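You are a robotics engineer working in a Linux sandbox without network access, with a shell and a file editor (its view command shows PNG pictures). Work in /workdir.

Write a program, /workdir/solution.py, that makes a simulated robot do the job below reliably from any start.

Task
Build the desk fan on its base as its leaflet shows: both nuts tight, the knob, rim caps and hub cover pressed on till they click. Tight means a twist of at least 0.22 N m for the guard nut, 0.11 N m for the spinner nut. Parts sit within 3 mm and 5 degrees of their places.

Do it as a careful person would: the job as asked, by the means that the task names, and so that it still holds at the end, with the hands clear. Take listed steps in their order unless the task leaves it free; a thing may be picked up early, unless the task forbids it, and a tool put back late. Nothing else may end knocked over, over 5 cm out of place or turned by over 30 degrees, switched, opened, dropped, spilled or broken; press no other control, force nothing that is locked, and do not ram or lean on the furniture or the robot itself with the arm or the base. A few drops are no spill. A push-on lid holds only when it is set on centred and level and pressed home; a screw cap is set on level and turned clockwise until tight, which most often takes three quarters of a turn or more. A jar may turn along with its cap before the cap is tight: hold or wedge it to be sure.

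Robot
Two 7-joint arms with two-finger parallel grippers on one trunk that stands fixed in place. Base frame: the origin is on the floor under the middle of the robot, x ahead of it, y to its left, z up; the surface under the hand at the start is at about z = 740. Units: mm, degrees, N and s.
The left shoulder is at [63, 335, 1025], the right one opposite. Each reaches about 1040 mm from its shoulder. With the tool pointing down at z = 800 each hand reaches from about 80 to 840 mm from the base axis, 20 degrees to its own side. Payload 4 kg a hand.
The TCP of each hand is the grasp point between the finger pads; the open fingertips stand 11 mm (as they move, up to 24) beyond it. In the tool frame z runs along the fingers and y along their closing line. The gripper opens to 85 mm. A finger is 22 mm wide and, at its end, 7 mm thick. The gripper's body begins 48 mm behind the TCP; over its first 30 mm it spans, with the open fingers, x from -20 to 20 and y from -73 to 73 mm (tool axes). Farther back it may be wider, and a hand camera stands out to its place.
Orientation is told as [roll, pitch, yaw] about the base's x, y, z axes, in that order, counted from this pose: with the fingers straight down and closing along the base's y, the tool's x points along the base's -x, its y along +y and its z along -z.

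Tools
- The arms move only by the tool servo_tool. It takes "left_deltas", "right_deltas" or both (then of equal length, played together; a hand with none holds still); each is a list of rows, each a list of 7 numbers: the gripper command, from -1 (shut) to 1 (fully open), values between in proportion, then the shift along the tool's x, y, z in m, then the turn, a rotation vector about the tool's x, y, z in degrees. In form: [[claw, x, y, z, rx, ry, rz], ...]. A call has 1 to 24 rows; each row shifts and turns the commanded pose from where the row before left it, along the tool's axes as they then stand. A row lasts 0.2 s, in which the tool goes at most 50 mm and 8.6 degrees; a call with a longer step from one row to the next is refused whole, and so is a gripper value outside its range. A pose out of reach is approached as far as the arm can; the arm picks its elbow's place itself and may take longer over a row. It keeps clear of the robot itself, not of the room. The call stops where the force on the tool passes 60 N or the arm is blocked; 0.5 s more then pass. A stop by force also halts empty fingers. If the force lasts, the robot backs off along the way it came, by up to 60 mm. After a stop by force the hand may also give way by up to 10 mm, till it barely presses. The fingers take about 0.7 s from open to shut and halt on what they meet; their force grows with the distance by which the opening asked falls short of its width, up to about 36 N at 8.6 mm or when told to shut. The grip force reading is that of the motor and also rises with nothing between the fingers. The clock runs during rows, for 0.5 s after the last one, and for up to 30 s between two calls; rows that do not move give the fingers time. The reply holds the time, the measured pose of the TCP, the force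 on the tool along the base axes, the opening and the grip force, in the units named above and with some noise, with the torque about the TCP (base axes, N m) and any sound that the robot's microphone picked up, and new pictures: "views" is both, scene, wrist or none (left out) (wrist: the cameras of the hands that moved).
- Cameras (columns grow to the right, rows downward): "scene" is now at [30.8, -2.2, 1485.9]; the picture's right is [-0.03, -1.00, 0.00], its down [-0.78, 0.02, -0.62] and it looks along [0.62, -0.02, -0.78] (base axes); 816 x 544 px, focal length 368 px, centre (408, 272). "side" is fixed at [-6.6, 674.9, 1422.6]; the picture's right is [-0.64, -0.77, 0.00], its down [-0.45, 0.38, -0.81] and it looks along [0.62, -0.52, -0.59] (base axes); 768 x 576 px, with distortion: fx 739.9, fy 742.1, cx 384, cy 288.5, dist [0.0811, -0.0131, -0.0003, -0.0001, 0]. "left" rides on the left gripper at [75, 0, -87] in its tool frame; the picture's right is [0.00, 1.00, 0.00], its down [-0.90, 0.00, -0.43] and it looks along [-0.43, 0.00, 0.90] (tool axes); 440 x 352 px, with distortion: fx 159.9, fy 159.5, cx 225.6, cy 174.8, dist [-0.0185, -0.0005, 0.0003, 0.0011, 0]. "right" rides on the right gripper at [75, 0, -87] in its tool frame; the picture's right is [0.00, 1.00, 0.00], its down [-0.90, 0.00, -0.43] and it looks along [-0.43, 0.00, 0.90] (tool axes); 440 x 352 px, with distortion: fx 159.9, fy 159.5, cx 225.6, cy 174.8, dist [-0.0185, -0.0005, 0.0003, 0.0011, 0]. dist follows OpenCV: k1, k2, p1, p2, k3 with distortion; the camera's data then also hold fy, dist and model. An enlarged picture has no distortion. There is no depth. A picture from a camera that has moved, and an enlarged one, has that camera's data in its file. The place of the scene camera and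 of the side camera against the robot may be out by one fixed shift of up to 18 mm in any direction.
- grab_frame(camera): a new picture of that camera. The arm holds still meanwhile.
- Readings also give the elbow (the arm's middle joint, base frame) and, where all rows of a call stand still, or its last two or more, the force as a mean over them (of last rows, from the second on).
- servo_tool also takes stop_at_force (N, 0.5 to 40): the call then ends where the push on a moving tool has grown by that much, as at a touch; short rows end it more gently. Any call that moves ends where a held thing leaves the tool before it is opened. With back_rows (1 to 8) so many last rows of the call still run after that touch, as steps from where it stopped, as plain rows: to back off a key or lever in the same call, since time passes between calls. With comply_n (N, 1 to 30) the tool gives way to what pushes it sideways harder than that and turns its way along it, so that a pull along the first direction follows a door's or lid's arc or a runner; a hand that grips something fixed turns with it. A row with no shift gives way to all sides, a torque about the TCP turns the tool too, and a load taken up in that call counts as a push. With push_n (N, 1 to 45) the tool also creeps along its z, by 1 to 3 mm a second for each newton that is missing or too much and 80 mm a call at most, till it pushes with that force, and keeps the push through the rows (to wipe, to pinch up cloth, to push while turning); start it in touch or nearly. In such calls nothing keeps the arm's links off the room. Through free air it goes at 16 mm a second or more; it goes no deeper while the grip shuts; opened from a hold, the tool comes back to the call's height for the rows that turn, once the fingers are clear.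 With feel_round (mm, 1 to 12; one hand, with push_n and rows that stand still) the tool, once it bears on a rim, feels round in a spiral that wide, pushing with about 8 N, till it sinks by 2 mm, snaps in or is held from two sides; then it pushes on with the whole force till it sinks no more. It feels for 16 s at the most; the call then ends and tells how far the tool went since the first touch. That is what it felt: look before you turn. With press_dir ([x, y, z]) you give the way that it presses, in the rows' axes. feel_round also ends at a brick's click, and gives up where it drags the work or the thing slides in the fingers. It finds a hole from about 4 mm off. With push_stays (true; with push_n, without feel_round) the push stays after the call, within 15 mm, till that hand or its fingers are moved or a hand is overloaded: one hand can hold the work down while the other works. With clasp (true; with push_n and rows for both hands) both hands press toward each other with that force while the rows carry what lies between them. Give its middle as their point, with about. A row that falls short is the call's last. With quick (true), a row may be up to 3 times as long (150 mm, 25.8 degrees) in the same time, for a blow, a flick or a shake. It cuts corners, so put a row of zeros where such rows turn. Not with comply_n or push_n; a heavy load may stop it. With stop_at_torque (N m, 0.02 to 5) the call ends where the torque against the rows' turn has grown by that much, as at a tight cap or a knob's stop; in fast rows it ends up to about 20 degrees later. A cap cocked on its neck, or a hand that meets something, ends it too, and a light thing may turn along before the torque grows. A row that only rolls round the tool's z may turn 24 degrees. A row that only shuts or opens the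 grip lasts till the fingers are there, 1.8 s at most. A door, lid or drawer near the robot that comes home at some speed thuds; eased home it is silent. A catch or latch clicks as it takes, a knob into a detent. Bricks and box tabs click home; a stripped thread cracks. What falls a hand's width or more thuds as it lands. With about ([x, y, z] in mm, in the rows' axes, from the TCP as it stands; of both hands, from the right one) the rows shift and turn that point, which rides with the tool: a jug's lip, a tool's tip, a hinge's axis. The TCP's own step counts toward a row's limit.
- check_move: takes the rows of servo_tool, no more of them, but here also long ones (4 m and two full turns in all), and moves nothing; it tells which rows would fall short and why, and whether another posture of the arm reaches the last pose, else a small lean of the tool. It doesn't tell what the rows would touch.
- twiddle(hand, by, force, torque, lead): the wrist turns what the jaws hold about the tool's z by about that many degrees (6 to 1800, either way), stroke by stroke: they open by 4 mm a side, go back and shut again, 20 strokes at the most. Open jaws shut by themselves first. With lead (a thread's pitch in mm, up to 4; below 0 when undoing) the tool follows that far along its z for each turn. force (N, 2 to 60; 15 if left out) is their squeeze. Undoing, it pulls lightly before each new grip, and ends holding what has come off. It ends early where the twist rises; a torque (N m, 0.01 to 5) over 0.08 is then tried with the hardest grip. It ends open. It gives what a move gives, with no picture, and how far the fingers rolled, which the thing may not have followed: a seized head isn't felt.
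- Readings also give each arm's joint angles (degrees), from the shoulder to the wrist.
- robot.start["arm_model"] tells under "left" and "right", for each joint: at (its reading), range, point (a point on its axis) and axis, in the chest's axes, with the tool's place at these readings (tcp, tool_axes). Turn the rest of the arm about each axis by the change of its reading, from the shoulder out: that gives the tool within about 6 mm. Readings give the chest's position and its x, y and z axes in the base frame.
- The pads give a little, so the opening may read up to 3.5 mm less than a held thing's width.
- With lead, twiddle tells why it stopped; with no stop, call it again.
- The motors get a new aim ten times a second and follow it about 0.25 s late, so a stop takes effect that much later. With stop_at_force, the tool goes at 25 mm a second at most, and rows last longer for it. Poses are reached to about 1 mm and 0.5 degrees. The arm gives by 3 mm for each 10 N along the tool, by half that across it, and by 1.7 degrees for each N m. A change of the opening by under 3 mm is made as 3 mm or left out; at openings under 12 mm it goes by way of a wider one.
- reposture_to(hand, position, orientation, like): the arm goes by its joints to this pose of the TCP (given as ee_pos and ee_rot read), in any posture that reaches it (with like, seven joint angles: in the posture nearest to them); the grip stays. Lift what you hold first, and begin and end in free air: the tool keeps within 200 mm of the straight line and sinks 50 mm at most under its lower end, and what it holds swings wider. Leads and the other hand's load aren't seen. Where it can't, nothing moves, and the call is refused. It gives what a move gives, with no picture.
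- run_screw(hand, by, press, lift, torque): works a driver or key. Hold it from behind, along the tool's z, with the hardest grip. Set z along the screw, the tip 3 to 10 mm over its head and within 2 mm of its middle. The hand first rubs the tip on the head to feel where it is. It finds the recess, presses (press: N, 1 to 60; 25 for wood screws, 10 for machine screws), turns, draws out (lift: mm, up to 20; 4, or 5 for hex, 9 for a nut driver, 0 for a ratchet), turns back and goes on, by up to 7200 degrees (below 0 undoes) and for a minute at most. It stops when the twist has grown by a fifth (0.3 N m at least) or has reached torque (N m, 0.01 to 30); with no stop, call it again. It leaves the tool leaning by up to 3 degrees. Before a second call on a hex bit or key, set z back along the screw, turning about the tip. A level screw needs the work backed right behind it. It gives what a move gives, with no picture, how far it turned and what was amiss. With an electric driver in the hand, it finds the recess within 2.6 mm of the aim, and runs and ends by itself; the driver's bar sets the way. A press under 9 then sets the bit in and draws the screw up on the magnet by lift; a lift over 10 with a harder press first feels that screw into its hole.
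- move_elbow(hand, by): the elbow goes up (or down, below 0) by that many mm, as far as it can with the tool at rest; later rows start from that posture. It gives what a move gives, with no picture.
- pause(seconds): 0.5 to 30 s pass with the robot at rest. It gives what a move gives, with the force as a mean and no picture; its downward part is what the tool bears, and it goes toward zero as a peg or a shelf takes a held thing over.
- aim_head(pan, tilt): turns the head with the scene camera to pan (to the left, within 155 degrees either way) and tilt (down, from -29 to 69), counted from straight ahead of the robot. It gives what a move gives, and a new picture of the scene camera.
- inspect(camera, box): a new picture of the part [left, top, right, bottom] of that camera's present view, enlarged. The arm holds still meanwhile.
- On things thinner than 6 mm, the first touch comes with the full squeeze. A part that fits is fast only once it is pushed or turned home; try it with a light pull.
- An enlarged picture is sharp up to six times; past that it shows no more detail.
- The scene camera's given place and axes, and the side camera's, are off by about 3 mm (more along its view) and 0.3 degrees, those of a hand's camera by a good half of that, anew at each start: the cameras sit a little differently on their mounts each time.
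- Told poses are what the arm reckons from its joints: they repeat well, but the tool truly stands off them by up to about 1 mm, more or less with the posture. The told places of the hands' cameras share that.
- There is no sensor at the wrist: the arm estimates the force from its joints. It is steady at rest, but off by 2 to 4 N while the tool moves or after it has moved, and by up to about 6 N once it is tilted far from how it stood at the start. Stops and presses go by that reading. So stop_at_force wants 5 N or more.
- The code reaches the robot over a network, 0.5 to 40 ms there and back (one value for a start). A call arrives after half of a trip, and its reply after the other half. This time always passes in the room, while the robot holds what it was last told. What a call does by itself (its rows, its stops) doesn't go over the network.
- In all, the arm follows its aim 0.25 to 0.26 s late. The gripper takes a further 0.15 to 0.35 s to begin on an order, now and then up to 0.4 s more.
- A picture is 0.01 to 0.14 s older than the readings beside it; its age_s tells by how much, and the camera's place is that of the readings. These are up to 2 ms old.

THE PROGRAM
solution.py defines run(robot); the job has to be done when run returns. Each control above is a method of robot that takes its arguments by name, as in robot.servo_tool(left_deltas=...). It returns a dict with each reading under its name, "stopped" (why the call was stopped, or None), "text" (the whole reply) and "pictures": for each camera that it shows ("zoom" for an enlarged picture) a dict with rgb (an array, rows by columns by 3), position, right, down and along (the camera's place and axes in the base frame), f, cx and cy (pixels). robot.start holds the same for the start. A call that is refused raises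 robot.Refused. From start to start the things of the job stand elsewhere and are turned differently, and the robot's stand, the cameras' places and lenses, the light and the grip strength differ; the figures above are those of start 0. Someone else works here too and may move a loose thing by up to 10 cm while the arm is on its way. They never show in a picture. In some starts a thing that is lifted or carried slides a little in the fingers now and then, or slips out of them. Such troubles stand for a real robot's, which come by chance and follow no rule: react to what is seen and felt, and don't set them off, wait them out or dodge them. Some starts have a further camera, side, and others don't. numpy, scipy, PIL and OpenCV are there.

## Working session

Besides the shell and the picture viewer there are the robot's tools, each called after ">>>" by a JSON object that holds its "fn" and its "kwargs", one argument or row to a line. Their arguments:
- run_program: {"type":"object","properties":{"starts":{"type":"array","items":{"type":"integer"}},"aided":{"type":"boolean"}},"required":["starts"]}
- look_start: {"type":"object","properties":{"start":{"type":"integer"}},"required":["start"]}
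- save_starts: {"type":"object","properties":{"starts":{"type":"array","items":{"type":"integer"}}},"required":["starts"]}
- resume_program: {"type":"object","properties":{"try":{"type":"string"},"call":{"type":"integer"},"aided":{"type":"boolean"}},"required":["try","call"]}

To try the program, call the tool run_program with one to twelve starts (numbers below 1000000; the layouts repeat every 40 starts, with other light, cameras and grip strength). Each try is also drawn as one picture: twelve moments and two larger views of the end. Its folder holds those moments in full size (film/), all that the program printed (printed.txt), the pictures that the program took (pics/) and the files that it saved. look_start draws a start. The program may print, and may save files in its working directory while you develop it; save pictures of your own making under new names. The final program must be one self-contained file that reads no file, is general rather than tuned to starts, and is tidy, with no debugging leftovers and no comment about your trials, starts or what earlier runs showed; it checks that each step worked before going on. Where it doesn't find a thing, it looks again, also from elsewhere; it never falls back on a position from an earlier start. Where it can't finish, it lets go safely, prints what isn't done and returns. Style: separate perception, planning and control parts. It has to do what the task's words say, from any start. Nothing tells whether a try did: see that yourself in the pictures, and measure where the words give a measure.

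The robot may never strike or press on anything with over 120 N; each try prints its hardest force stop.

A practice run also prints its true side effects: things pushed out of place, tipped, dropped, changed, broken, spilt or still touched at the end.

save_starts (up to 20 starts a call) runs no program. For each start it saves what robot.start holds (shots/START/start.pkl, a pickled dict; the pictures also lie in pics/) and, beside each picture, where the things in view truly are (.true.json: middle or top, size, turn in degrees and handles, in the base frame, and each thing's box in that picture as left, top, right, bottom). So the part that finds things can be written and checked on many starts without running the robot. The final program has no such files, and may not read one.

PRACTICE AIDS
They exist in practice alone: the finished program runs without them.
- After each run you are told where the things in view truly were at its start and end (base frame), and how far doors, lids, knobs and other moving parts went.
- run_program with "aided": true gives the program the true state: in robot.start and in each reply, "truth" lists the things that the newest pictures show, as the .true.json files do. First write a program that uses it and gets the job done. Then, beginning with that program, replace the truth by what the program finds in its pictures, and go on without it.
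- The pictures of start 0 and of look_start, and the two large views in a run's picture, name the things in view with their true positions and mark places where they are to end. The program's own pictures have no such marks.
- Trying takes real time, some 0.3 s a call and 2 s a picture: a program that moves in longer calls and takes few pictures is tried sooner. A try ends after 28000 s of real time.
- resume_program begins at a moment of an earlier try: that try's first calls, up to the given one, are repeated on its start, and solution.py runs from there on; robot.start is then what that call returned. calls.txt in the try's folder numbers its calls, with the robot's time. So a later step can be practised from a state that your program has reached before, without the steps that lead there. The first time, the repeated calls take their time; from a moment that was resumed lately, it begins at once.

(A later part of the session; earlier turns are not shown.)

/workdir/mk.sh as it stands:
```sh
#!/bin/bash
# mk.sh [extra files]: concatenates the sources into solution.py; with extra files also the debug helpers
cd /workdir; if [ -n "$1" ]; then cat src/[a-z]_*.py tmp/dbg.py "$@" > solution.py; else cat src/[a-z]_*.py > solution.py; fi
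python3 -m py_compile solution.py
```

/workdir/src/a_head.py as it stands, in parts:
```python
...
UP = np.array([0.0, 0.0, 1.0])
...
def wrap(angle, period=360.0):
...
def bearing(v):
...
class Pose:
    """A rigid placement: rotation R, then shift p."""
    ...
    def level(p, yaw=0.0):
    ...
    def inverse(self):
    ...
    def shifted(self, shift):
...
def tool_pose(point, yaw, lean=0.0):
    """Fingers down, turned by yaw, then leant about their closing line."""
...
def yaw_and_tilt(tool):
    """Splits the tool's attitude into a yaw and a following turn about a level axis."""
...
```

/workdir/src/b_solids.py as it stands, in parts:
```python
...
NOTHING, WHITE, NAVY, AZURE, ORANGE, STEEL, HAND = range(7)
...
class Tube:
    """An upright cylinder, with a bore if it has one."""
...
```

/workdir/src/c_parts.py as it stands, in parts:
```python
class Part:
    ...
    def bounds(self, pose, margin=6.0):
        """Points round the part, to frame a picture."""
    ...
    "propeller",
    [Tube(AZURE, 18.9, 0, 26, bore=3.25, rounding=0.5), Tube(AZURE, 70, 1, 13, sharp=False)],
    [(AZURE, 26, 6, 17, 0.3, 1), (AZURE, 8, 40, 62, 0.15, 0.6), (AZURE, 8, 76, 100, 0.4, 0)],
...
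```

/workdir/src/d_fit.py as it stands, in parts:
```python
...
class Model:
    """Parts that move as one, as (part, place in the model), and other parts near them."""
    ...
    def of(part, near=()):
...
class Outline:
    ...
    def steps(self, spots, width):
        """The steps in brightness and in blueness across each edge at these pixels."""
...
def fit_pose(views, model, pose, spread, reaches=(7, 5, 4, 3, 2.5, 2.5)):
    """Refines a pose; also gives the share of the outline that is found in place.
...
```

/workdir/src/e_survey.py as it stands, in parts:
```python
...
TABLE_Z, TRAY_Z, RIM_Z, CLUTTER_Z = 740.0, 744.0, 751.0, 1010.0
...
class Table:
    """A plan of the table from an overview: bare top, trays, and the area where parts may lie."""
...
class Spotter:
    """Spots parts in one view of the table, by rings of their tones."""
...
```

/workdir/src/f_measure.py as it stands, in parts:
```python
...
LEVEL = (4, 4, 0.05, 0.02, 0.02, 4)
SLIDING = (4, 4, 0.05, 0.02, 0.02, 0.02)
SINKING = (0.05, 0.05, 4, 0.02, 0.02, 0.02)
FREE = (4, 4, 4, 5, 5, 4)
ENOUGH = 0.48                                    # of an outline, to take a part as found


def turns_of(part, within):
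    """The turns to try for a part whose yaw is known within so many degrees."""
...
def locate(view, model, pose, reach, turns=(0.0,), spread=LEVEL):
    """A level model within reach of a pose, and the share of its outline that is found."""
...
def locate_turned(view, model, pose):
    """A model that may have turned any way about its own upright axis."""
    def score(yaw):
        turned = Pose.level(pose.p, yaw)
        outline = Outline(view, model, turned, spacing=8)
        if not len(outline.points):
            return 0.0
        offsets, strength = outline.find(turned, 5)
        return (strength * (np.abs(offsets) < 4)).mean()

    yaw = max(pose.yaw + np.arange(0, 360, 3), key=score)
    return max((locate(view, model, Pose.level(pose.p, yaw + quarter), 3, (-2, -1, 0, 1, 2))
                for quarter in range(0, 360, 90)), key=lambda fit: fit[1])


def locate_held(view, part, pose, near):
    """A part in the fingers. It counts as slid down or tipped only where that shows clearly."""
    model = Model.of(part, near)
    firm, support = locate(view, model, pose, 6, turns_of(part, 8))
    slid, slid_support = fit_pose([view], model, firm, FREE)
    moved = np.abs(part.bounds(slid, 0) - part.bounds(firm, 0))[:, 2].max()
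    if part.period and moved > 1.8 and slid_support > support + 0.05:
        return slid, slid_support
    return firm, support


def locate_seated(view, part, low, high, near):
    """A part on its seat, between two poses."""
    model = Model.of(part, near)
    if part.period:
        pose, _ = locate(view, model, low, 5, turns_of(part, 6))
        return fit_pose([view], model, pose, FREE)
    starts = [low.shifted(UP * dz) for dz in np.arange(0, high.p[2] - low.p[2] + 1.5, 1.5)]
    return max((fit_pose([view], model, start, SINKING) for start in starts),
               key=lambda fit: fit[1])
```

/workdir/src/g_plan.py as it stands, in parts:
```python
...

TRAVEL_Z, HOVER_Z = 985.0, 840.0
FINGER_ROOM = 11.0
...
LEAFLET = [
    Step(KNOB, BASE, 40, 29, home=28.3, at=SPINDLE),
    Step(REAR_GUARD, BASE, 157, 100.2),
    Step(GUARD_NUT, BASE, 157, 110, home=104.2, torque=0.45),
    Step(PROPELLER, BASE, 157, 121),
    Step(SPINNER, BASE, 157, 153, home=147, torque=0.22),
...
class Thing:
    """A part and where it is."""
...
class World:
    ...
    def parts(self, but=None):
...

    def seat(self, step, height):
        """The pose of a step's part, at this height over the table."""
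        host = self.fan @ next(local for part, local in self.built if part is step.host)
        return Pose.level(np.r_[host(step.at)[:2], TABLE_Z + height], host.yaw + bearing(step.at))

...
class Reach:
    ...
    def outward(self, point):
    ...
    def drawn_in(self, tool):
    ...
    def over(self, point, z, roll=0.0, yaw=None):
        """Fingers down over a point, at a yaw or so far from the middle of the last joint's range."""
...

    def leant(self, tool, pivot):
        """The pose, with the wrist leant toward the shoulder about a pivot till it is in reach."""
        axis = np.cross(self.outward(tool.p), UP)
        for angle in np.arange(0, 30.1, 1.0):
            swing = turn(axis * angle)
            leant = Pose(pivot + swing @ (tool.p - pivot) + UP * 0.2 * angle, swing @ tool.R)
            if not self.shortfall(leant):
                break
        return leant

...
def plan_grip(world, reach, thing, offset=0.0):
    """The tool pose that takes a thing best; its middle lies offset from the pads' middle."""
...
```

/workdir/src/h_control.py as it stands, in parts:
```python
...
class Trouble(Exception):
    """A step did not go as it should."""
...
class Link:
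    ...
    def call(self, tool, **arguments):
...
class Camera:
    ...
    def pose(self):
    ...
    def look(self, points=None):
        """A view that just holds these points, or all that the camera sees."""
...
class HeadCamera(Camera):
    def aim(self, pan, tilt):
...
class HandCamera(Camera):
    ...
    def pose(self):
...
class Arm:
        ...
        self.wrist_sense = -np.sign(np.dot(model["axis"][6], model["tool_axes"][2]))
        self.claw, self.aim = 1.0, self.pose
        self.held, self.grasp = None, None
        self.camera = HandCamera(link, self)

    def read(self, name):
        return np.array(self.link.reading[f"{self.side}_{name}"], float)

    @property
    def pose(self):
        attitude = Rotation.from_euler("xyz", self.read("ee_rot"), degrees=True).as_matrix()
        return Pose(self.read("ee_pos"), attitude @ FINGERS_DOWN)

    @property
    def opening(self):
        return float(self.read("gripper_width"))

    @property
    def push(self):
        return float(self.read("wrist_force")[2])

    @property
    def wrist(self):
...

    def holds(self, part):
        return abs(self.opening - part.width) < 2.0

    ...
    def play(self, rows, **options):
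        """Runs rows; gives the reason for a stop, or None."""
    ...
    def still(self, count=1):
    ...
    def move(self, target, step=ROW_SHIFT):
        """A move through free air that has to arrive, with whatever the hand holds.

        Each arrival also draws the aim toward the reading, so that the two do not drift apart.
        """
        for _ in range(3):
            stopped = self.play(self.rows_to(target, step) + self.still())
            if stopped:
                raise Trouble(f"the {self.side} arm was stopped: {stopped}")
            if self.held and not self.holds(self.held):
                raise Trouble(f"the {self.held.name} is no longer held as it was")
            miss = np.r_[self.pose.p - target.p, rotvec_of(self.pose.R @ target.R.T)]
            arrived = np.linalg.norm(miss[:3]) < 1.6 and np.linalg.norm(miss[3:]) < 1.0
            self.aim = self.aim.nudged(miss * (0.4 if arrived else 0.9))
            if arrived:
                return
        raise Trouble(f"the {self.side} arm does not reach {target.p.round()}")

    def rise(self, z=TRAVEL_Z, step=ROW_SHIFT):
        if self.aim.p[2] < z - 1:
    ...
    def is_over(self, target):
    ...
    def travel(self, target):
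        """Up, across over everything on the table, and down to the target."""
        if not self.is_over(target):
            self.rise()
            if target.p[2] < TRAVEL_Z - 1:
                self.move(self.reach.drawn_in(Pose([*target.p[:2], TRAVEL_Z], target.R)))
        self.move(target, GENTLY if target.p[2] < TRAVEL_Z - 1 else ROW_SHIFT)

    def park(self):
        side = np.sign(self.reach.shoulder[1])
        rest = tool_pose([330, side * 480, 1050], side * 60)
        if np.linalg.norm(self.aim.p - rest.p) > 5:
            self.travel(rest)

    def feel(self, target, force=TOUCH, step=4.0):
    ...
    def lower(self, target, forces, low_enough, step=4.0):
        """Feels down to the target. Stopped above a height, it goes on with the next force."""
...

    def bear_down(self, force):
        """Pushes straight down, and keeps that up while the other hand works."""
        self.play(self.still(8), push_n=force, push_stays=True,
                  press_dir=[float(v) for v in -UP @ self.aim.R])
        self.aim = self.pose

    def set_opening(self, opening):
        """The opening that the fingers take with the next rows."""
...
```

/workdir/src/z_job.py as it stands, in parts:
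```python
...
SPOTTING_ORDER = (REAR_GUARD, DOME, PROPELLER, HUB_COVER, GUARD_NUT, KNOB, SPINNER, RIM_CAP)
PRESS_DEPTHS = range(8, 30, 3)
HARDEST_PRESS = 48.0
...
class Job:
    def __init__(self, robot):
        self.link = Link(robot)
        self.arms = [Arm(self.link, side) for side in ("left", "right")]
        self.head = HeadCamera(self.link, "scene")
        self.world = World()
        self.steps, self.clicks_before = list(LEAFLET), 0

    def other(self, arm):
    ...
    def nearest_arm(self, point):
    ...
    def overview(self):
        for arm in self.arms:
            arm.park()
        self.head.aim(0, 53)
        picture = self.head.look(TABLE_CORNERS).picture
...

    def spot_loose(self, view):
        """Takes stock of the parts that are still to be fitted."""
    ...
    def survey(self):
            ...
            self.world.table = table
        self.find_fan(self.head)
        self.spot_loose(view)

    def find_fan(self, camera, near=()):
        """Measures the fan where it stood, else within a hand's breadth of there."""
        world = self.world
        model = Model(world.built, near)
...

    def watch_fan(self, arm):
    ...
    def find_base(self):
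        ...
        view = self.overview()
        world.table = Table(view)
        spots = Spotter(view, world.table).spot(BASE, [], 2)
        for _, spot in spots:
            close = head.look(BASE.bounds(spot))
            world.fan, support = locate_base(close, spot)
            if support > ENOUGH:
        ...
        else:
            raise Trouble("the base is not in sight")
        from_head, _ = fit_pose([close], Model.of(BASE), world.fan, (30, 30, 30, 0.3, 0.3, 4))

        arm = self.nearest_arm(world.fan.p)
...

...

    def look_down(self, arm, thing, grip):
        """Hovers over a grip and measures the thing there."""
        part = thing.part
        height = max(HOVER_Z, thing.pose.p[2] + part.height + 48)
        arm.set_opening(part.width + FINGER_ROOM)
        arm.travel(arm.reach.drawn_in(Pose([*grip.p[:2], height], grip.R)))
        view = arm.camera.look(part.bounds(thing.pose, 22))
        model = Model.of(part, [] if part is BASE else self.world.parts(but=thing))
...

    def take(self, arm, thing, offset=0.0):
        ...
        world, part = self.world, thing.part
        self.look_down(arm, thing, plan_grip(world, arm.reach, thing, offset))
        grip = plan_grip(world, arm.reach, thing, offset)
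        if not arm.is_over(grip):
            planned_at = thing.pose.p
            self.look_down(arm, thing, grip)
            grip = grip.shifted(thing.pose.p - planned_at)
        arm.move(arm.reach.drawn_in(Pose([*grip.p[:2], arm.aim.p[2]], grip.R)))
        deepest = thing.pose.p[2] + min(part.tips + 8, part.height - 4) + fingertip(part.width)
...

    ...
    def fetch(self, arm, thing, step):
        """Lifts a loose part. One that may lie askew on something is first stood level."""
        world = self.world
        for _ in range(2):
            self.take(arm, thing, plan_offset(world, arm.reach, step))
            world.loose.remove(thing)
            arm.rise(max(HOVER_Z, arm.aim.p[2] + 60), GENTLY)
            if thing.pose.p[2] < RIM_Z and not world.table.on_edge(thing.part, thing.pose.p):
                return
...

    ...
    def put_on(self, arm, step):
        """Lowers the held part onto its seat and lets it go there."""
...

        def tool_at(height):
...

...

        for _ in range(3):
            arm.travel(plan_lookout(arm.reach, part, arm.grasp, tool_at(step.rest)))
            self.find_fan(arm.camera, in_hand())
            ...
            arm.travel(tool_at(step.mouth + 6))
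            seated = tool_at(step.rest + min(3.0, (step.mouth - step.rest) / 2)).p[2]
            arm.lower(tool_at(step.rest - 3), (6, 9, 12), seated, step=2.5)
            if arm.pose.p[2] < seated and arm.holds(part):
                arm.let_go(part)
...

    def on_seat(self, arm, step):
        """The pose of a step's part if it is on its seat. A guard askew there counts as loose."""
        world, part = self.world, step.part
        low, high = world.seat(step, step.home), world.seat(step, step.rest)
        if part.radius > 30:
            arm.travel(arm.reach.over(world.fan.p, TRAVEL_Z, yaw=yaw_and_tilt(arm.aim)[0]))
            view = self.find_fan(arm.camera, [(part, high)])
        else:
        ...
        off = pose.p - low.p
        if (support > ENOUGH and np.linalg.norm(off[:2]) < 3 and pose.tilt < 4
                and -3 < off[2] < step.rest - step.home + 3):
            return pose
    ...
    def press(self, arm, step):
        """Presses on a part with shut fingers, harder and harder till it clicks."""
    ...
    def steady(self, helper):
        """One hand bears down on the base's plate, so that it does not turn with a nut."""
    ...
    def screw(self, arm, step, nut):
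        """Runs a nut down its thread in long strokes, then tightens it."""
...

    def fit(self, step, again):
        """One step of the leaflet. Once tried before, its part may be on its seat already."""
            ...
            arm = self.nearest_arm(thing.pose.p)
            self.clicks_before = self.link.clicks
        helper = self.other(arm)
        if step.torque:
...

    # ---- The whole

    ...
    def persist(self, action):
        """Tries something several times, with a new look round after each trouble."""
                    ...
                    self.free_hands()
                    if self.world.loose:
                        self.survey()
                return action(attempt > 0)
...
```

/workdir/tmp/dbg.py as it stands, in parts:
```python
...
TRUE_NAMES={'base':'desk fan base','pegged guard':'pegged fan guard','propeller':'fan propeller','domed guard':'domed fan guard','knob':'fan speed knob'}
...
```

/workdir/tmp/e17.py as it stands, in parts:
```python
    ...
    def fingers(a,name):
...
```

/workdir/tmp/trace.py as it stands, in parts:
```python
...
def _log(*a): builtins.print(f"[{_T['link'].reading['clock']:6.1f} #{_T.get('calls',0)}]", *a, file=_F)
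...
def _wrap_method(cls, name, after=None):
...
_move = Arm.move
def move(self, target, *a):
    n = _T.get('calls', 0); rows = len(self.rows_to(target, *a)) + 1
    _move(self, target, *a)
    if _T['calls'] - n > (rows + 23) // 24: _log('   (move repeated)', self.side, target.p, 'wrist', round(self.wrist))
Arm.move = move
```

```bash
cd /workdir && sed -n '/Fitted the domed/,$p' runs/025_start0/trace.txt | grep -v "  push \|  free \|repeated" | sed 's/ cpu .*//; s/  */ /g; s/\[ /[/g; s/_locate//' | cut -c1-170 | head -64; grep -h "seated_rim_cap\|seated_hub\|seated_knob\|seated_spin\|seated_prop\|seated_guard_nut" runs/025_start[3-8]/trace.txt | sed 's/.*seated_//; s/\[.*tilt [0-9.]* s/s/; s/ cpu .*//; s/  */ /g; s/\[ /[/g' | sort | cut -c1-90
```

```text
[581.0 #236] >>> Fitted the domed guard.
[585.4 #237] take left rim cap 
[592.5 #240] o050_rim_cap [502.3 223.5 744. ] yaw 0.1 tilt 0.0 s 0.99 moved [2.3 1.5 -0. ] err [0.3 0.5 -0. ]
[597.7 #242] lowered left touch False at [0. -0.1 -0.3] F [-0.2 -0.8 2.7] foot 
[599.0 #243] gripped [506.7 222.6 770.9] [0.1 -0.2 170.1] w 14.9 wrist -18 grasp [-4.4 -0. 26.9]
[600.9 #244] put_on left rim cap
[607.2 #247] o051_base [509. 25.5 740.3] yaw -171.2 tilt 0.0 s 0.85 moved [-0.3 -0.1 0. ] err [-0.7 0.6 0.3] yaw -0.2
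[609.1 #249] o052_held_rim_cap [455.8 -47.4 913.6] yaw 55.7 tilt 0.1 s 1.00 moved [-0.5 0.1 -0. ] err [-0.2 0.6 0.6]
[609.1 #249] o053_base [508.6 25.8 740.2] yaw -171.1 tilt 0.0 s 0.76 moved [-0.3 0.3 -0. ] err [-1. 1. 0.2] yaw -0.1
[613.0 #251] servo_tool left touch | p [453.8 -51. 910.7] F [0.2 -0.7 2.5] w 14.9
[613.0 #251] lowered left touch True at [-0. -0.4 3.8] F [0.2 -0.7 2.5] foot [456.1 -47.4 143.8]
[615.5 #253] press left rim cap
[619.1 #255] servo_tool left touch | p [456.1 -46.7 923. ] F [0.9 0. 3. ] w 0.0
[619.1 #255] lowered left touch True at [-0. 0.1 6.6] F [0.9 0. 3. ] foot 
[624.8 #259] servo_tool left None snap | p [456.1 -47.5 921.3] F [-3.2 0.5 25.7] w 0.0
[628.6 #263] o054_base [508.8 24.7 740.2] yaw -171.2 tilt 0.0 s 0.62 moved [0.1 -1.1 0. ] err [-0.8 -0.1 0.2] yaw -0.2
[628.6 #263] o055_seated_rim_cap [455.8 -47.8 882.5] yaw -126.1 tilt 0.0 s 0.92 moved [-0.4 0.3 0.3] err [-0.2 0.2 0.5]
[628.6 #263] >>> Fitted the rim cap.
[628.6 #263] take left rim cap 
[637.2 #267] o056_rim_cap [494.8 273. 744. ] yaw -0.0 tilt 0.0 s 0.98 moved [0.8 1. -0. ] err [-0.2 -0. -0. ]
[643.2 #269] lowered left touch False at [0. -0.3 0.1] F [0.2 0.2 0.3] foot 
[644.3 #270] gripped [499.8 272. 771.5] [0. 0.1 169.9] w 14.9 wrist -24 grasp [-5.2 -0. 27.5]
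[646.2 #271] put_on left rim cap
[650.2 #274] o057_base [509.3 25. 740.2] yaw -171.2 tilt 0.0 s 0.73 moved [0.5 0.3 -0. ] err [-0.3 0.2 0.2] yaw -0.2
[652.2 #276] o058_held_rim_cap [583. -28.6 914.4] yaw 143.3 tilt 0.1 s 1.00 moved [1.2 -0.4 0. ] err [1. 0.4 0.4]
[652.2 #276] o059_base [508.9 25.6 740.2] yaw -171.2 tilt 0.1 s 0.67 moved [-0.4 0.6 -0. ] err [-0.7 0.7 0.2] yaw -0.2
[655.9 #278] lowered left touch False at [-0. -0.4 3.5] F [0.8 1. 5.9] foot [582.1 -28.1 143.5]
[659.0 #280] press left rim cap
[662.2 #282] servo_tool left touch | p [581.6 -27.7 923.2] F [-0.5 0.9 1.8] w 0.0
[662.2 #282] lowered left touch True at [-0.2 0. 6.6] F [-0.5 0.9 1.8] foot 
[670.6 #288] servo_tool left None snap | p [581.9 -27.4 921.6] F [-0.2 0.7 27.2] w 0.0
[674.8 #292] o060_base [509.1 24. 740.2] yaw -171.2 tilt 0.1 s 0.54 moved [0.2 -1.6 0. ] err [-0.5 -0.8 0.2] yaw -0.2
[674.8 #292] o061_seated_rim_cap [582.6 -28.9 883.8] yaw -36.2 tilt 0.0 s 0.44 moved [0.3 0.4 1.6] err [0.6 -0.9 1.8]
[674.8 #292] >>> Trouble: the rim cap is not on its seat.
[674.8 #292] free_hands
[680.9 #295] survey
[681.9 #298] o062_base [507.5 23.8 740.2] yaw -172.2 tilt 0.1 s 0.74 moved [-1.7 -0.2 0. ] err [-2.1 -1. 0.2] yaw -1.2
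[681.9 #298] loose [('hub cover', [710.0, -128.0]), ('rim cap', [486.0, 322.0]), ('rim cap', [480.0, 372.0]), ('rim cap', [714.0, -34.0])]
[686.8 #300] o063_base [509.2 25.2 740.2] yaw -171.0 tilt 0.1 s 0.75 moved [1.7 1.3 0. ] err [-0.5 0.3 0.2] yaw -0.0
[686.8 #300] o064_turned_base [510.5 25.7 740.2] yaw -81.0 tilt 0.0 s 0.75 moved [1.4 0.5 0. ] err [0.9 0.8 0.2] yaw 90.0
[696.8 #303] o065_base [510.7 25.8 740.2] yaw -81.0 tilt 0.0 s 0.54 moved [0.1 0.1 -0. ] err [1. 0.9 0.2] yaw 90.0
[696.8 #303] o066_seated_rim_cap [563.7 99. 877.7] yaw 54.0 tilt 0.0 s 0.06 moved [0. 0. -4.5] err [-18.3 127. -4.3]
[696.8 #303] take right rim cap 
[706.3 #307] o067_rim_cap [723.7 -18.2 740. ] yaw 0.0 tilt 0.0 s 0.00 moved [9.7 15.8 0. ] err [141.7 9.8 -142. ]
[706.3 #307] >>> Trouble: the rim cap is not where it was.
[706.3 #307] free_hands
[716.4 #310] survey
[717.4 #313] o068_base [508.8 24.3 740.2] yaw -81.4 tilt 0.0 s 0.69 moved [-1.9 -1.5 0. ] err [-0.9 -0.6 0.2] yaw 89.6
[717.4 #313] loose [('hub cover', [710.0, -128.0]), ('rim cap', [486.0, 322.0]), ('rim cap', [480.0, 372.0]), ('rim cap', [178.0, -488.0])]
[722.4 #315] o069_base [510.7 24.7 740.3] yaw -81.1 tilt 0.0 s 0.62 moved [2. 0.4 0. ] err [1.1 -0.1 0.3] yaw 89.9
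[722.4 #315] o070_turned_base [509.5 24.1 740.3] yaw -171.3 tilt 0.0 s 0.68 moved [-1.3 -0.7 0. ] err [-0.2 -0.8 0.3] yaw -0.3
[732.5 #318] o071_base [509.1 24. 740.3] yaw -171.3 tilt 0.0 s 0.48 moved [-0.3 -0.1 -0. ] err [-0.5 -0.9 0.3] yaw -0.3
[732.5 #319] o072_base [509.3 24.7 740.3] yaw -171.1 tilt 0.0 s 0.71 moved [-0.1 0.7 -0. ] err [-0.3 -0.1 0.3] yaw -0.1
[732.5 #319] o073_seated_rim_cap [582.6 -28.3 883.4] yaw -36.0 tilt 0.0 s 1.00 moved [0. 0.1 1.2] err [0.6 -0.3 1.4]
[732.5 #319] press left rim cap
[737.0 #321] servo_tool left touch | p [583. -27.7 922. ] F [1.2 -1. 2.1] w 0.0
[737.0 #321] lowered left touch True at [0.4 0.4 5.3] F [1.2 -1. 2.1] foot 
[751.5 #331] >>> Trouble: the rim cap does not click.
[751.5 #331] free_hands
[756.5 #333] survey
[757.5 #336] o074_base [507.5 23.7 740.3] yaw -172.2 tilt 0.0 s 0.74 moved [-1.8 -1. 0. ] err [-2.1 -1.2 0.3] yaw -1.2
[757.5 #336] loose [('hub cover', [710.0, -128.0]), ('rim cap', [486.0, 322.0]), ('rim cap', [480.0, 372.0]), ('rim cap', [716.0, -34.0])]
[762.5 #338] o075_base [509.1 25.1 740.3] yaw -171.0 tilt 0.0 s 0.78 moved [1.6 1.4 0. ] err [-0.5 0.2 0.3] yaw 0.0
[762.5 #338] o076_turned_base [509.1 25. 740.3] yaw -171.0 tilt 0.0 s 0.77 moved [-0. -0. 0.] err [-0.5 0.2 0.3] yaw 0.0
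guard_nut s 0.64 moved [0.1 0. 5.7] err [-0.4 -0.3 -0.1]
guard_nut s 0.68 moved [-0.1 0. -0.1] err [-2.1 2.5 0.1]
guard_nut s 0.69 moved [0.2 0. 1.2] err [-0.2 -1.6 1.4]
guard_nut s 0.70 moved [0.1 0. 5.9] err [-2.1 -0.1 0.1]
guard_nut s 0.72 moved [0.1 0. 5.7] err [-1.3 0.8 -0.1]
guard_nut s 0.72 moved [0.2 0. 1.1] err [-0.6 0. 1.3]
guard_nut s 0.76 moved [0.2 -0. 1. ] err [-0.6 0.9 1.2]
guard_nut s 0.78 moved [0. -0.1 0.8] err [-0.4 -0.5 1. ]
guard_nut s 0.80 moved [-0.1 -0.1 7.1] err [-0. -2.8 1.3]
guard_nut s 0.83 moved [0.1 -0. 1.2] err [-0.3 -0.2 1.4]
guard_nut s 0.83 moved [0.1 0.1 6.7] err [0.3 -0.7 0.9]
guard_nut s 0.87 moved [0.1 -0. 5.8] err [0.1 -0.5 -0. ]
hub_cover s 0.07 moved [-0. -0. 1.7] err [-128.6 177.7 168. ]
hub_cover s 0.07 moved [0. 0. 1.7] err [-181.7 181.7 168. ]
hub_cover s 0.08 moved [0. 0. 1.5] err [-128.8 177.5 167.8]
hub_cover s 0.08 moved [0. 0. 2.2] err [-128.6 177.5 168.5]
hub_cover s 0.09 moved [0. 0. 1.9] err [-128.9 177.6 168.2]
hub_cover s 0.09 moved [0. 0. 2.1] err [-127.7 178.6 168.4]
hub_cover s 0.10 moved [0. 0. 1.9] err [-128.6 177.5 168.2]
hub_cover s 0.85 moved [0. -0. -0.8] err [0.5 0.2 -0.5]
hub_cover s 0.86 moved [0. -0. -0.9] err [-0.3 -1.1 -0.6]
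hub_cover s 0.86 moved [0. -0.1 -0.4] err [-0.1 -1.1 -0.1]
hub_cover s 0.90 moved [0. -0.1 -0.6] err [-0.2 0.5 -0.3]
knob s 0.79 moved [0. 0. -0.6] err [-0.6 0.7 -0.3]
knob s 0.89 moved [-0.1 -0.1 -0.8] err [0.4 -0.7 -0.5]
knob s 0.89 moved [0.1 0.1 -0.4] err [-1.5 -2.5 -0.1]
knob s 0.91 moved [0.1 0.1 -0. ] err [0.4 -1.1 0.3]
knob s 0.91 moved [0.1 0.2 -0. ] err [0.4 -0.6 0.3]
knob s 0.94 moved [0.1 0.1 -0.4] err [-1.4 0. -0.1]
propeller s 0.35 moved [-0. -0. 0.7] err [90.9 196.4 121.7]
propeller s 0.85 moved [-0. 0. -1.] err [-0.2 -2. -1. ]
propeller s 0.85 moved [0. -0.1 -1. ] err [0.6 -0.3 -1. ]
propeller s 0.86 moved [0. -0. -0.3] err [-0.6 -1.2 -0.3]
propeller s 0.87 moved [0. -0. 0.5] err [0.7 1. 0.5]
propeller s 0.88 moved [0. -0. -0.2] err [0.6 -0.4 -0.2]
propeller s 0.90 moved [0. -0. -0.1] err [-0.2 0.7 -0.1]
rim_cap s 0.94 moved [0.1 -0. 0.1] err [0.2 2. 0.3]
rim_cap s 0.97 moved [0.2 -0.2 -0.4] err [-0.5 -1.3 -0.2]
rim_cap s 0.98 moved [-0.1 0.3 -0.5] err [-1.5 -0.3 -0.3]
rim_cap s 0.98 moved [-0.2 0.3 -1.2] err [0.6 -2.6 -1. ]
rim_cap s 0.98 moved [0.1 -0. -0.7] err [-0.6 -1.2 -0.5]
rim_cap s 0.98 moved [0.1 -0.1 -0.1] err [0.6 -0.2 0.1]
rim_cap s 0.98 moved [0.1 -0.1 -0.9] err [0.6 0.1 -0.7]
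rim_cap s 0.98 moved [0.3 0.5 -0. ] err [-1.6 -0.5 0.2]
rim_cap s 0.99 moved [-0. -0. -0.3] err [0.1 -0.6 -0.1]
rim_cap s 0.99 moved [-0. -0. -0.4] err [-0.2 0.5 -0.2]
rim_cap s 0.99 moved [-0. -0. -0.6] err [0.5 -1. -0.4]
rim_cap s 0.99 moved [-0. -0. -0.7] err [-0.4 1.5 -0.5]
rim_cap s 0.99 moved [-0. -0. -0.8] err [0.3 -0.5 -0.6]
rim_cap s 0.99 moved [-0. -0. -0.] err [0.8 0.7 0.2]
rim_cap s 0.99 moved [-0. 0.1 1.5] err [0.7 -0.9 1.7]
rim_cap s 0.99 moved [-0.4 0.2 -0.3] err [0.2 0.1 -0.1]
rim_cap s 0.99 moved [0.1 -0.1 -0.1] err [-2.1 0.2 0.1]
rim_cap s 0.99 moved [0.2 0.3 -0.8] err [-0.2 -0.4 -0.6]
rim_cap s 0.99 moved [0.3 0.4 -0.4] err [-1.6 -0.1 -0.2]
rim_cap s 1.00 moved [-0. 0. -0.2] err [0.3 -1.1 0. ]
spinner_nut s 0.51 moved [0.3 -0.3 -1.3] err [0.2 1. -1.3]
spinner_nut s 0.55 moved [0. -0.1 -0.8] err [-0.6 -0.2 -0.8]
spinner_nut s 0.61 moved [-0.1 -0.1 4.9] err [-0.6 0.5 -1.1]
spinner_nut s 0.62 moved [0. 0. 5.4] err [0.1 -0.8 -0.6]
spinner_nut s 0.66 moved [0. 0.3 -1.2] err [-0.4 2.7 -1.2]
spinner_nut s 0.68 moved [-0. -0.1 5.7] err [0.3 0.2 -0.3]
spinner_nut s 0.73 moved [0.1 -0.3 -0.7] err [2.6 1.7 -0.7]
spinner_nut s 0.77 moved [0.2 -0.1 0.7] err [-0.2 0.2 0.7]
spinner_nut s 0.91 moved [0.1 0. 7.1] err [0.3 -2.9 1.1]
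spinner_nut s 0.97 moved [-0. -0. -0.1] err [0.1 -0.9 -0.1]
spinner_nut s 1.00 moved [0. -0. 5.3] err [-0.1 -0.5 -0.7]
spinner_nut s 1.00 moved [0.1 0. 4.9] err [-1.9 -0. -1.1]
```

```bash
cd /workdir && for f in runs/02[0-5]_start*/trace.txt; do awk '/put_on/{p=$0; sub(/.*put_on /,"",p)} /set_down|take /{p=""} /lowered/ && p!="" && /foot \[/{s=$0; sub(/.*touch/,"",s); gsub(/ +/," ",s); print p, s}' $f; done | sed 's/^left //; s/^right //; s/ at .*foot \[[^ ]* *[^ ]* *[^ ]* \([0-9.]*\) *\]/ \1/' | sed 's/ at .* \([0-9][0-9.]*\) *\]/ \1/' | sort | awk '{k=$1" "$2; a[k]=a[k]" "$(NF-1)":"$NF} END{for(k in a) print k, a[k]}' | sed 's/True://g; s/False:/~/g'; grep -h "seated_pegged\|seated_domed" runs/025_start*/trace.txt | sed 's/.*seated_//; s/ cpu .*//; s/  */ /g; s/\[ /[/g' | sort | cut -c1-130
```

```text
pegged guard  guard:False ~100.1 ~100.1 ~100.1 ~100.2 103.1 99.6 99.8
domed guard  ~135.9 guard:True 135.7 135.8 135.9 135.9 136.1
knob True  27.9 29.2 29.2 29.3 29.3 29.5 29.5 30.5 35.2 35.2 35.2
hub cover  cover:False ~170.6 ~171.3 171.4
guard nut  ~109.2 nut:True nut:True nut:True 109.9 109.9 110.4
propeller True  120.8 121.1 121.2
rim cap  cap:False ~143.2 ~143.3 ~143.5 ~143.5 143.3 143.3 143.4 143.4 143.4 143.4 143.5 143.5 143.5 143.5 143.6 143.6 143.6 143.6 143.7 143.7 143.8 157.6 157.6 157.7
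spinner nut  nut:False ~153.3 nut:True 153.2 153.3 153.4 153.5
propeller False  ~120.9 ~120.9 ~120.9 ~120.9
domed_guard [376.2 53.1 876.3] yaw 169.0 tilt 0.1 s 0.80 moved [-0.3 -0.3 0.1] err [0.2 1.1 0.3] yaw 0.0
domed_guard [376.5 54.9 877.2] yaw 164.1 tilt 0.4 s 0.30 moved [1.2 5.4 1. ] err [-180.5 176.9 133.2] yaw -22.9
domed_guard [410.7 38.9 876.7] yaw -167.1 tilt 0.1 s 0.77 moved [-0.4 0.2 0.5] err [0.7 0.9 0.7] yaw -0.1
domed_guard [443. 27.8 876.4] yaw -177.9 tilt 0.2 s 0.81 moved [0. 1. 0.2] err [1. -0.2 0.4] yaw 0.1
domed_guard [478. -5.3 876.8] yaw -7.7 tilt 0.1 s 0.72 moved [0.2 0.6 0.6] err [-0. 0.7 0.8] yaw 0.3
domed_guard [501.4 -36.1 876.5] yaw 11.7 tilt 0.1 s 0.79 moved [0.1 0.6 0.3] err [-0.6 -1.1 0.5] yaw -0.3
domed_guard [509.7 26.6 876.3] yaw -171.2 tilt 0.3 s 0.78 moved [-0.1 1.1 0.1] err [-0.3 1.6 0.3] yaw -0.2
domed_guard [530.4 -0.2 876.8] yaw 13.0 tilt 0.1 s 0.75 moved [-0.4 0.7 0.6] err [0.4 -1.2 0.8] yaw 0.0
pegged_guard [375.4 54.9 841.9] yaw 173.6 tilt 4.7 s 0.98 moved [1.2 -0.2 1.7] err [-2.6 -2.1 5.9] TRUETILT 5 yaw -0.4
pegged_guard [375.8 55. 839.1] yaw 172.0 tilt 0.1 s 0.96 moved [-0.3 -0.4 -1.1] err [0.8 -2. -0.9] yaw -0.0
pegged_guard [377.3 54.9 841.9] yaw 173.7 tilt 4.6 s 0.98 moved [1.2 -0.4 1.7] err [-0.7 -2.1 5.9] TRUETILT 5 yaw -0.3
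pegged_guard [411. 35.3 840.1] yaw -167.8 tilt 0.1 s 0.97 moved [-0.1 -0.1 -0.1] err [-0. -0.7 0.1] yaw 0.2
pegged_guard [441.2 22.5 839.8] yaw -178.8 tilt 0.2 s 0.96 moved [0.2 -0.4 -0.4] err [-1.8 -2.5 -0.2] yaw 0.2
pegged_guard [477.3 -6.1 840.5] yaw -8.2 tilt 0.3 s 0.96 moved [0.3 -0.2 0.3] err [-1.7 0.9 0.5] yaw -0.2
pegged_guard [502. -36.8 840.1] yaw 11.7 tilt 0.1 s 0.98 moved [0.2 -0.2 -0.1] err [-0. -0.8 0.1] yaw -0.3
pegged_guard [509.8 24. 840.5] yaw -171.6 tilt 0.2 s 0.95 moved [0.4 -0.1 0.3] err [0.8 1. 0.5] yaw 0.4
pegged_guard [529.8 -1.2 840.1] yaw 12.6 tilt 0.2 s 0.98 moved [0.3 0.1 -0.1] err [-0.2 -0.2 0.1] yaw -0.4
```

```bash
cd /workdir && cp -r src bak/src_025 && python3 - <<'EOF'
import re
def sub(path, old, new, count=1):
    s = open(path).read()
    assert s.count(old) >= 1, (path, old)
    open(path, 'w').write(s.replace(old, new, count))

# --- parts
sub('src/c_parts.py', """    [Tube(AZURE, 18.9, 0, 26, bore=3.25, rounding=0.5), Tube(AZURE, 70, 1, 13, sharp=False)],""",
    """    [Tube(AZURE, 18.9, 0, 26, rounding=0.5), Tube(AZURE, 70, 1, 13, sharp=False),
     Tube(NAVY, 3.25, 25.9, 26.1)],""")

# --- measuring
sub('src/f_measure.py', """FREE = (4, 4, 4, 5, 5, 4)
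""", """UPRIGHT = (4, 4, 4, 0.02, 0.02, 0.02)
FREE = (4, 4, 4, 5, 5, 4)
""")
sub('src/f_measure.py', """    yaw = max(pose.yaw + np.arange(0, 360, 3), key=score)
    return max((locate(view, model, Pose.level(pose.p, yaw + quarter), 3, (-2, -1, 0, 1, 2))
                for quarter in range(0, 360, 90)), key=lambda fit: fit[1])
""", """    yaw = max(pose.yaw + np.arange(0, 360, 3), key=score)
    unturned, support = fit_pose([view], model, pose, LEVEL)
    return max((unturned, support + CLEARLY),
               *(locate(view, model, Pose.level(pose.p, yaw + quarter), 3, (-2, -1, 0, 1, 2))
                 for quarter in range(0, 360, 90)), key=lambda fit: fit[1])
""")
sub('src/f_measure.py', """ENOUGH = 0.48                                    # of an outline, to take a part as found
""", """ENOUGH = 0.48                                    # of an outline, to take a part as found
CLEARLY = 0.08                                   # more of it, to prefer a less likely pose
""")
sub('src/f_measure.py', """A part in the fingers. It counts as slid down or tipped only where that shows clearly.""", """A part in the fingers. It counts as slid along them only where that shows clearly.""")
sub('src/f_measure.py', """    slid, slid_support = fit_pose([view], model, firm, FREE)
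    moved = np.abs(part.bounds(slid, 0) - part.bounds(firm, 0))[:, 2].max()
    if part.period and moved > 1.8 and slid_support > support + 0.05:
""", """    slid, slid_support = fit_pose([view], model, firm, FREE if part.period else UPRIGHT)
    moved = np.abs(part.bounds(slid, 0) - part.bounds(firm, 0))[:, 2].max()
    if moved > 1.8 and slid_support > support + CLEARLY * (0.6 if part.period else 2.5):
""")
sub('src/f_measure.py', """    return max((fit_pose([view], model, start, SINKING) for start in starts),
               key=lambda fit: fit[1])
""", """    pose, _ = max((fit_pose([view], model, start, SINKING) for start in starts),
                  key=lambda fit: fit[1])
    return fit_pose([view], model, pose, SLIDING)
""")

# --- planning
sub('src/g_plan.py', "TRAVEL_Z, HOVER_Z = 985.0, 840.0", "REST_Z, TRAVEL_Z, HOVER_Z = 1090.0, 985.0, 840.0")
sub('src/g_plan.py', """    def leant(self, tool, pivot):""", """    def elbow_up(self, point):
        \"\"\"Roughly the first six joints' angles with the elbow on top and the tool over a point.\"\"\"
        return [-bearing(self.outward(point)), 15.0, 0.0, 90.0, 0.0, 75.0]

    def leant(self, tool, pivot):""")

# --- control
sub('src/h_control.py', """    def holds(self, part):""", """    @property
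    def swivel(self):
        \"\"\"How far the elbow has swung from the top.\"\"\"
        joints = self.read("joint angles")
        return abs(joints[2]) if joints[1] > 0 else 180 - abs(joints[2]) / 2

    def holds(self, part):""")
sub('src/h_control.py', """            if arrived:
                return
        raise Trouble(f"the {self.side} arm does not reach {target.p.round()}")
""", """            if arrived:
                return
        if np.linalg.norm(miss[:3]) > 4 or np.linalg.norm(miss[3:]) > 2:
            raise Trouble(f"the {self.side} arm does not reach {target.p.round()}")
""")
sub('src/h_control.py', """        if not self.is_over(target):
            self.rise()
""", """        if not self.is_over(target):
            self.rise()
            if self.swivel > 80 and yaw_and_tilt(self.aim)[1] @ yaw_and_tilt(self.aim)[1] < 4:
                self.right_elbow()
""")
sub('src/h_control.py', """    def park(self):
        side = np.sign(self.reach.shoulder[1])
        rest = tool_pose([330, side * 480, 1050], side * 60)
        if np.linalg.norm(self.aim.p - rest.p) > 5:
            self.travel(rest)
""", """    def right_elbow(self):
        \"\"\"High over the table, brings the elbow back on top: swung far round, it limits the reach.\"\"\"
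        self.rise(REST_Z)
        like = self.reach.elbow_up(self.aim.p) + [float(self.read("joint angles")[6])]
        try:
            self.link.call("reposture_to", hand=self.side, position=self.read("ee_pos").tolist(),
                           orientation=self.read("ee_rot").tolist(), like=like)
        except Trouble:
            self.link.call("move_elbow", hand=self.side, by=200)
        self.aim = self.pose

    def park(self):
        rest = self.reach.over(np.array([400, 480 * np.sign(self.reach.shoulder[1]), 0]), REST_Z)
        if np.linalg.norm(self.aim.p - rest.p) > 5:
            self.travel(rest)
            if self.swivel > 25:
                self.right_elbow()
""")
sub('src/h_control.py', """    def bear_down(self, force):
        \"\"\"Pushes straight down, and keeps that up while the other hand works.\"\"\"
        self.play(self.still(8), push_n=force, push_stays=True,
                  press_dir=[float(v) for v in -UP @ self.aim.R])
        self.aim = self.pose
""", """    def _push_down(self, rows, force, **options):
        self.play(self.still(rows), push_n=force, press_dir=(-UP @ self.aim.R).tolist(), **options)
        self.aim = self.pose

    def bear_down(self, force):
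        \"\"\"Pushes straight down, and keeps that up while the other hand works.\"\"\"
        self._push_down(8, force, push_stays=True)

    def feel_round(self):
        \"\"\"With the held part on the brink of its seat, feels round till it sinks.\"\"\"
        self._push_down(2, 8, feel_round=3)
""")
sub('src/h_control.py', """            if self.swivel > 80 and yaw_and_tilt(self.aim)[1] @ yaw_and_tilt(self.aim)[1] < 4:""", """            if self.swivel > 80 and self.aim.tilt > 178:""")
EOF
grep -n "aim.tilt" src/*.py
```

```text
src/h_control.py:205:            if self.swivel > 80 and self.aim.tilt > 178:
src/z_job.py:368:        for arm in sorted(self.arms, key=lambda arm: arm.aim.tilt, reverse=True):
```

```bash
cd /workdir && python3 - <<'EOF'
def sub(path, old, new, count=1):
    s = open(path).read()
    assert s.count(old) >= 1, (path, old)
    open(path, 'w').write(s.replace(old, new, count))
H, J = 'src/h_control.py', 'src/z_job.py'
sub(H, "self.aim.tilt > 178", "self.lean < 2")
sub(H, """    @property
    def swivel(self):""", """    @property
    def lean(self):
        return 180 - self.aim.tilt

    @property
    def swivel(self):""")
sub(H, """        return abs(joints[2]) if joints[1] > 0 else 180 - abs(joints[2]) / 2
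""", """        return abs(joints[2]) if joints[1] > 0 else 180.0
""")
sub(J, "key=lambda arm: arm.aim.tilt, reverse=True)", "key=lambda arm: arm.lean)")

sub(J, """        self.steps, self.clicks_before = list(LEAFLET), 0
""", """        self.steps, self.pan = list(LEAFLET), 0
        self.clicks_before, self.presses = 0, 0
""")
sub(J, "self.head.aim(0, 53)", "self.head.aim(self.pan, 53)")
sub(J, """    def find_fan(self, camera, near=()):""", """    def search(self, part):
        \"\"\"Looks for a part all over the table with the hands' cameras.\"\"\"
        world = self.world
        for station in SEARCH_STATIONS:
            arm = self.nearest_arm(station)
            self.other(arm).park()
            arm.set_opening(85)
            arm.travel(arm.reach.over(station, TRAVEL_Z))
            spots = Spotter(arm.camera.look(), world.table).spot(part, world.parts(), 2)
            for _, spot in spots:
                view = arm.camera.look(part.bounds(spot, 22))
                pose, support = locate(view, Model.of(part, world.parts()), spot, 18,
                                       turns_of(part, 45))
                if support > ENOUGH:
                    return world.loose.append(Thing(part, pose))

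    def find_fan(self, camera, near=()):""")
sub(J, """        self.find_fan(self.head)
        self.spot_loose(view)
""", """        try:
            self.find_fan(self.head)
        except Trouble:
            self.watch_fan(self.nearest_arm(self.world.fan.p))
        self.spot_loose(view)
""")
sub(J, """        else:
            raise Trouble("the base is not in sight")
""", """        else:
            self.pan = 15 if self.pan <= 0 else -15
            raise Trouble("the base is not in sight")
""")
sub(J, """PRESS_DEPTHS =""", """SEARCH_STATIONS = np.array([(x, y, TABLE_Z) for y, xs in ((400, (420, 660)), (130, (660, 420)),
                            (-130, (420, 660)), (-400, (660, 420))) for x in xs], float)
PRESS_DEPTHS =""")

# look from high before going down
sub(J, """        \"\"\"Hovers over a grip and measures the thing there.\"\"\"
        part = thing.part
        height = max(HOVER_Z, thing.pose.p[2] + part.height + 48)
        arm.set_opening(part.width + FINGER_ROOM)
        arm.travel(arm.reach.drawn_in(Pose([*grip.p[:2], height], grip.R)))
""", """        \"\"\"Hovers over a grip and measures the thing there.\"\"\"
        part = thing.part
        arm.set_opening(part.width + FINGER_ROOM)
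        arm.travel(arm.reach.drawn_in(Pose([*grip.p[:2], height], grip.R)))
""")
sub(J, "def look_down(self, arm, thing, grip):", "def look_down(self, arm, thing, grip, height):")
sub(J, """        self.look_down(arm, thing, plan_grip(world, arm.reach, thing, offset))
        grip = plan_grip(world, arm.reach, thing, offset)
        if not arm.is_over(grip):
            planned_at = thing.pose.p
            self.look_down(arm, thing, grip)
            grip = grip.shifted(thing.pose.p - planned_at)
""", """        self.look_down(arm, thing, plan_grip(world, arm.reach, thing, offset), TRAVEL_Z)
        grip, planned_for = plan_grip(world, arm.reach, thing, offset), thing.pose
        self.look_down(arm, thing, grip, max(HOVER_Z, thing.pose.p[2] + part.height + 48))
        turned = wrap(thing.pose.yaw - planned_for.yaw, part.period) if part.period else 0.0
        grip = Pose.level(thing.pose.p, turned) @ grip.shifted(-planned_for.p)
""")
sub(J, """            world.loose.remove(thing)
""", """            world.loose.remove(thing)
            self.clicks_before, self.presses = self.link.clicks, 0
""")
sub(J, """        for _ in range(3):
            arm.travel(plan_lookout""", """        for _ in range(2):
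            arm.travel(plan_lookout""")
sub(J, """            seated = tool_at(step.rest + min(3.0, (step.mouth - step.rest) / 2)).p[2]
            arm.lower(tool_at(step.rest - 3), (6, 9, 12), seated, step=2.5)
""", """            seated = tool_at(step.rest + 1.8).p[2]
            arm.lower(tool_at(step.rest - 3), (6, 9), seated, step=2.5)
            if seated < arm.pose.p[2] < tool_at(step.mouth + 3).p[2]:
                arm.feel_round()
                arm.lower(arm.aim.shifted(UP * (seated - 5 - arm.aim.p[2])), (6,), seated, step=2.5)
""")
sub(J, """        if (support > ENOUGH and np.linalg.norm(off[:2]) < 3 and pose.tilt < 4
""", """        if (support > ENOUGH and np.linalg.norm(off[:2]) < 3 and pose.tilt < 2.5
""")
s = open(J).read()
a, b = s.index("    def fit(self, step, again):"), s.index("    # ---- The whole")
s = s[:a] + '''    def clicked(self):
        return self.link.clicks > self.clicks_before

    def press_home(self, arm, step):
        """Makes sure of a push fit: it clicks, or else stays put under the hardest press twice."""
        if not self.clicked():
            self.press(arm, step)
            self.presses += 1
        if not self.clicked() and self.presses < 2:
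            raise Trouble(f"the {step.part.name} does not click")

    def loose_part(self, part, again):
        for _ in range(1 + again):
            things = [thing for thing in self.world.loose if thing.part is part]
            if things:
                return min(things, key=lambda t: np.linalg.norm(t.pose.p - self.world.fan.p))
            if again:
                self.search(part)
        raise Trouble(f"no {part.name} is in sight")

    def fit(self, step, again):
        """One step of the leaflet. Once tried before, its part may be on its seat already."""
        world, part = self.world, step.part
        arm, pose = self.nearest_arm(world.seat(step, 0).p), None
        if again:
            view = self.watch_fan(arm)
            world.fan, _ = locate_turned(view, Model(world.built), world.fan)
            pose = self.on_seat(arm, step)
        if pose is None:
            thing = self.loose_part(part, again)
            arm = self.nearest_arm(thing.pose.p)
        helper = self.other(arm)
        if step.torque:
            self.steady(helper)
        else:
            helper.park()
        if pose is None:
            self.fetch(arm, thing, step)
            self.put_on(arm, step)
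        if step.clicks:
            self.press_home(arm, step)
        pose = world.seat(step, step.home) if step.clicks and self.clicked() else self.on_seat(arm, step)
        if pose and step.torque:
            self.screw(arm, step, pose)
            pose = self.on_seat(arm, step)
            arm.park()
            if pose and pose.p[2] > TABLE_Z + step.home + 2:
                raise Trouble(f"the {part.name} is stuck above its seat")
        if pose is None:
            raise Trouble(f"the {part.name} is not on its seat")
        seat = Pose.level(np.r_[pose.p[:2], TABLE_Z + step.home], pose.yaw)
        world.built.append((part, world.fan.inverse() @ seat))

''' + s[b:]
open(J, 'w').write(s)
sub(J, """            self.clicks_before = self.link.clicks
            self.persist(""", """            self.clicks_before, self.presses = self.link.clicks, 0
            self.persist(""")
EOF
grep -n "def loose_part" -A10 src/z_job.py
```

```text
361:    def loose_part(self, part, again):
362-        for _ in range(1 + again):
363-            things = [thing for thing in self.world.loose if thing.part is part]
364-            if things:
365-                return min(things, key=lambda t: np.linalg.norm(t.pose.p - self.world.fan.p))
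366-            if again:
367-                self.search(part)
368-        raise Trouble(f"no {part.name} is in sight")
369-
370-    def fit(self, step, again):
371-        """One step of the leaflet. Once tried before, its part may be on its seat already."""
```

```bash
cd /workdir && python3 - <<'EOF'
def sub(path, old, new, count=1):
    s = open(path).read()
    assert s.count(old) >= 1, (path, old)
    open(path, 'w').write(s.replace(old, new, count))
J = 'src/z_job.py'
sub(J, """        for _ in range(1 + again):
            things = [thing for thing in self.world.loose if thing.part is part]
            if things:
                return min(things, key=lambda t: np.linalg.norm(t.pose.p - self.world.fan.p))
            if again:
                self.search(part)
        raise Trouble(f"no {part.name} is in sight")
""", """        world = self.world
        if again and not world.loose_ones(part):
            self.search(part)
        if not world.loose_ones(part):
            raise Trouble(f"no {part.name} is in sight")
        return min(world.loose_ones(part), key=lambda t: np.linalg.norm(t.pose.p - world.fan.p))
""")
sub('src/g_plan.py', """    def seat(self, step, height):""", """    def loose_ones(self, part):
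        return [thing for thing in self.loose if thing.part is part]

    def seat(self, step, height):""")
sub(J, "        pose = world.seat(step, step.home) if step.clicks and self.clicked() else self.on_seat(arm, step)\n", "        pose = self.on_seat(arm, step)\n")
sub(J, """        low, high = world.seat(step, step.home), world.seat(step, step.rest)
        if part.radius > 30:
""", """        if step.clicks and self.clicked():
            return world.seat(step, step.home)
        high = world.seat(step, step.rest)
        if part.radius > 30:
""")
sub(J, "                    if self.world.loose:\n", "                    if self.surveyed:\n")
sub(J, "        self.steps, self.pan = list(LEAFLET), 0\n", "        self.steps, self.pan, self.surveyed = list(LEAFLET), 0, False\n")
sub(J, """        world.table = Table(view)
        self.spot_loose(view)

    def balance""", """        world.table = Table(view)
        self.spot_loose(view)
        self.surveyed = True

    def balance""")
T = 'tmp/trace.py'
sub(T, "_log('   (move repeated)', self.side, target.p, 'wrist', round(self.wrist))", "_log('   (move repeated)', self.side, target.p, self.pose.p - target.p, self.read('joint angles').round())")
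sub(T, """    _move(self, target, *a)
""", """    try: _move(self, target, *a)
    except Trouble:
        _log('   MOVE FAILED', self.side, target.p, self.pose.p - target.p, self.read('joint angles').round(), 'w', self.opening); raise
""")
s = open(T).read()
s += '''
_wrap_method(Arm, 'right_elbow', lambda s, r: _log('   right_elbow', s.side, s.pose.p, s.read('joint angles').round()))
_wrap_method(Arm, 'feel_round', lambda s, r: _log('   FELT ROUND', s.side, 'foot', (s.pose @ s.grasp).p - UP * TABLE_Z, s.read('wrist_force'), [l[:200] for l in s.link.reading['text'].splitlines() if not l.startswith(('left', 'right', 'chest', 'head', 'clock'))]))
_wrap_method(Job, 'search')
def _true_loose(s, r, v):
    _log('   true ', [(t['name'][:9], t['centre'], t['tilt']) for t in s.link.reading.get('truth') or [] if t['name'] in [TRUE_NAMES.get(st.part.name, st.part.name) for st in s.steps[:1]]])
_wrap_method(Job, 'spot_loose', _true_loose)
'''
open(T, 'w').write(s)
EOF
./mk.sh tmp/trace.py
```

```text
(no output)
```

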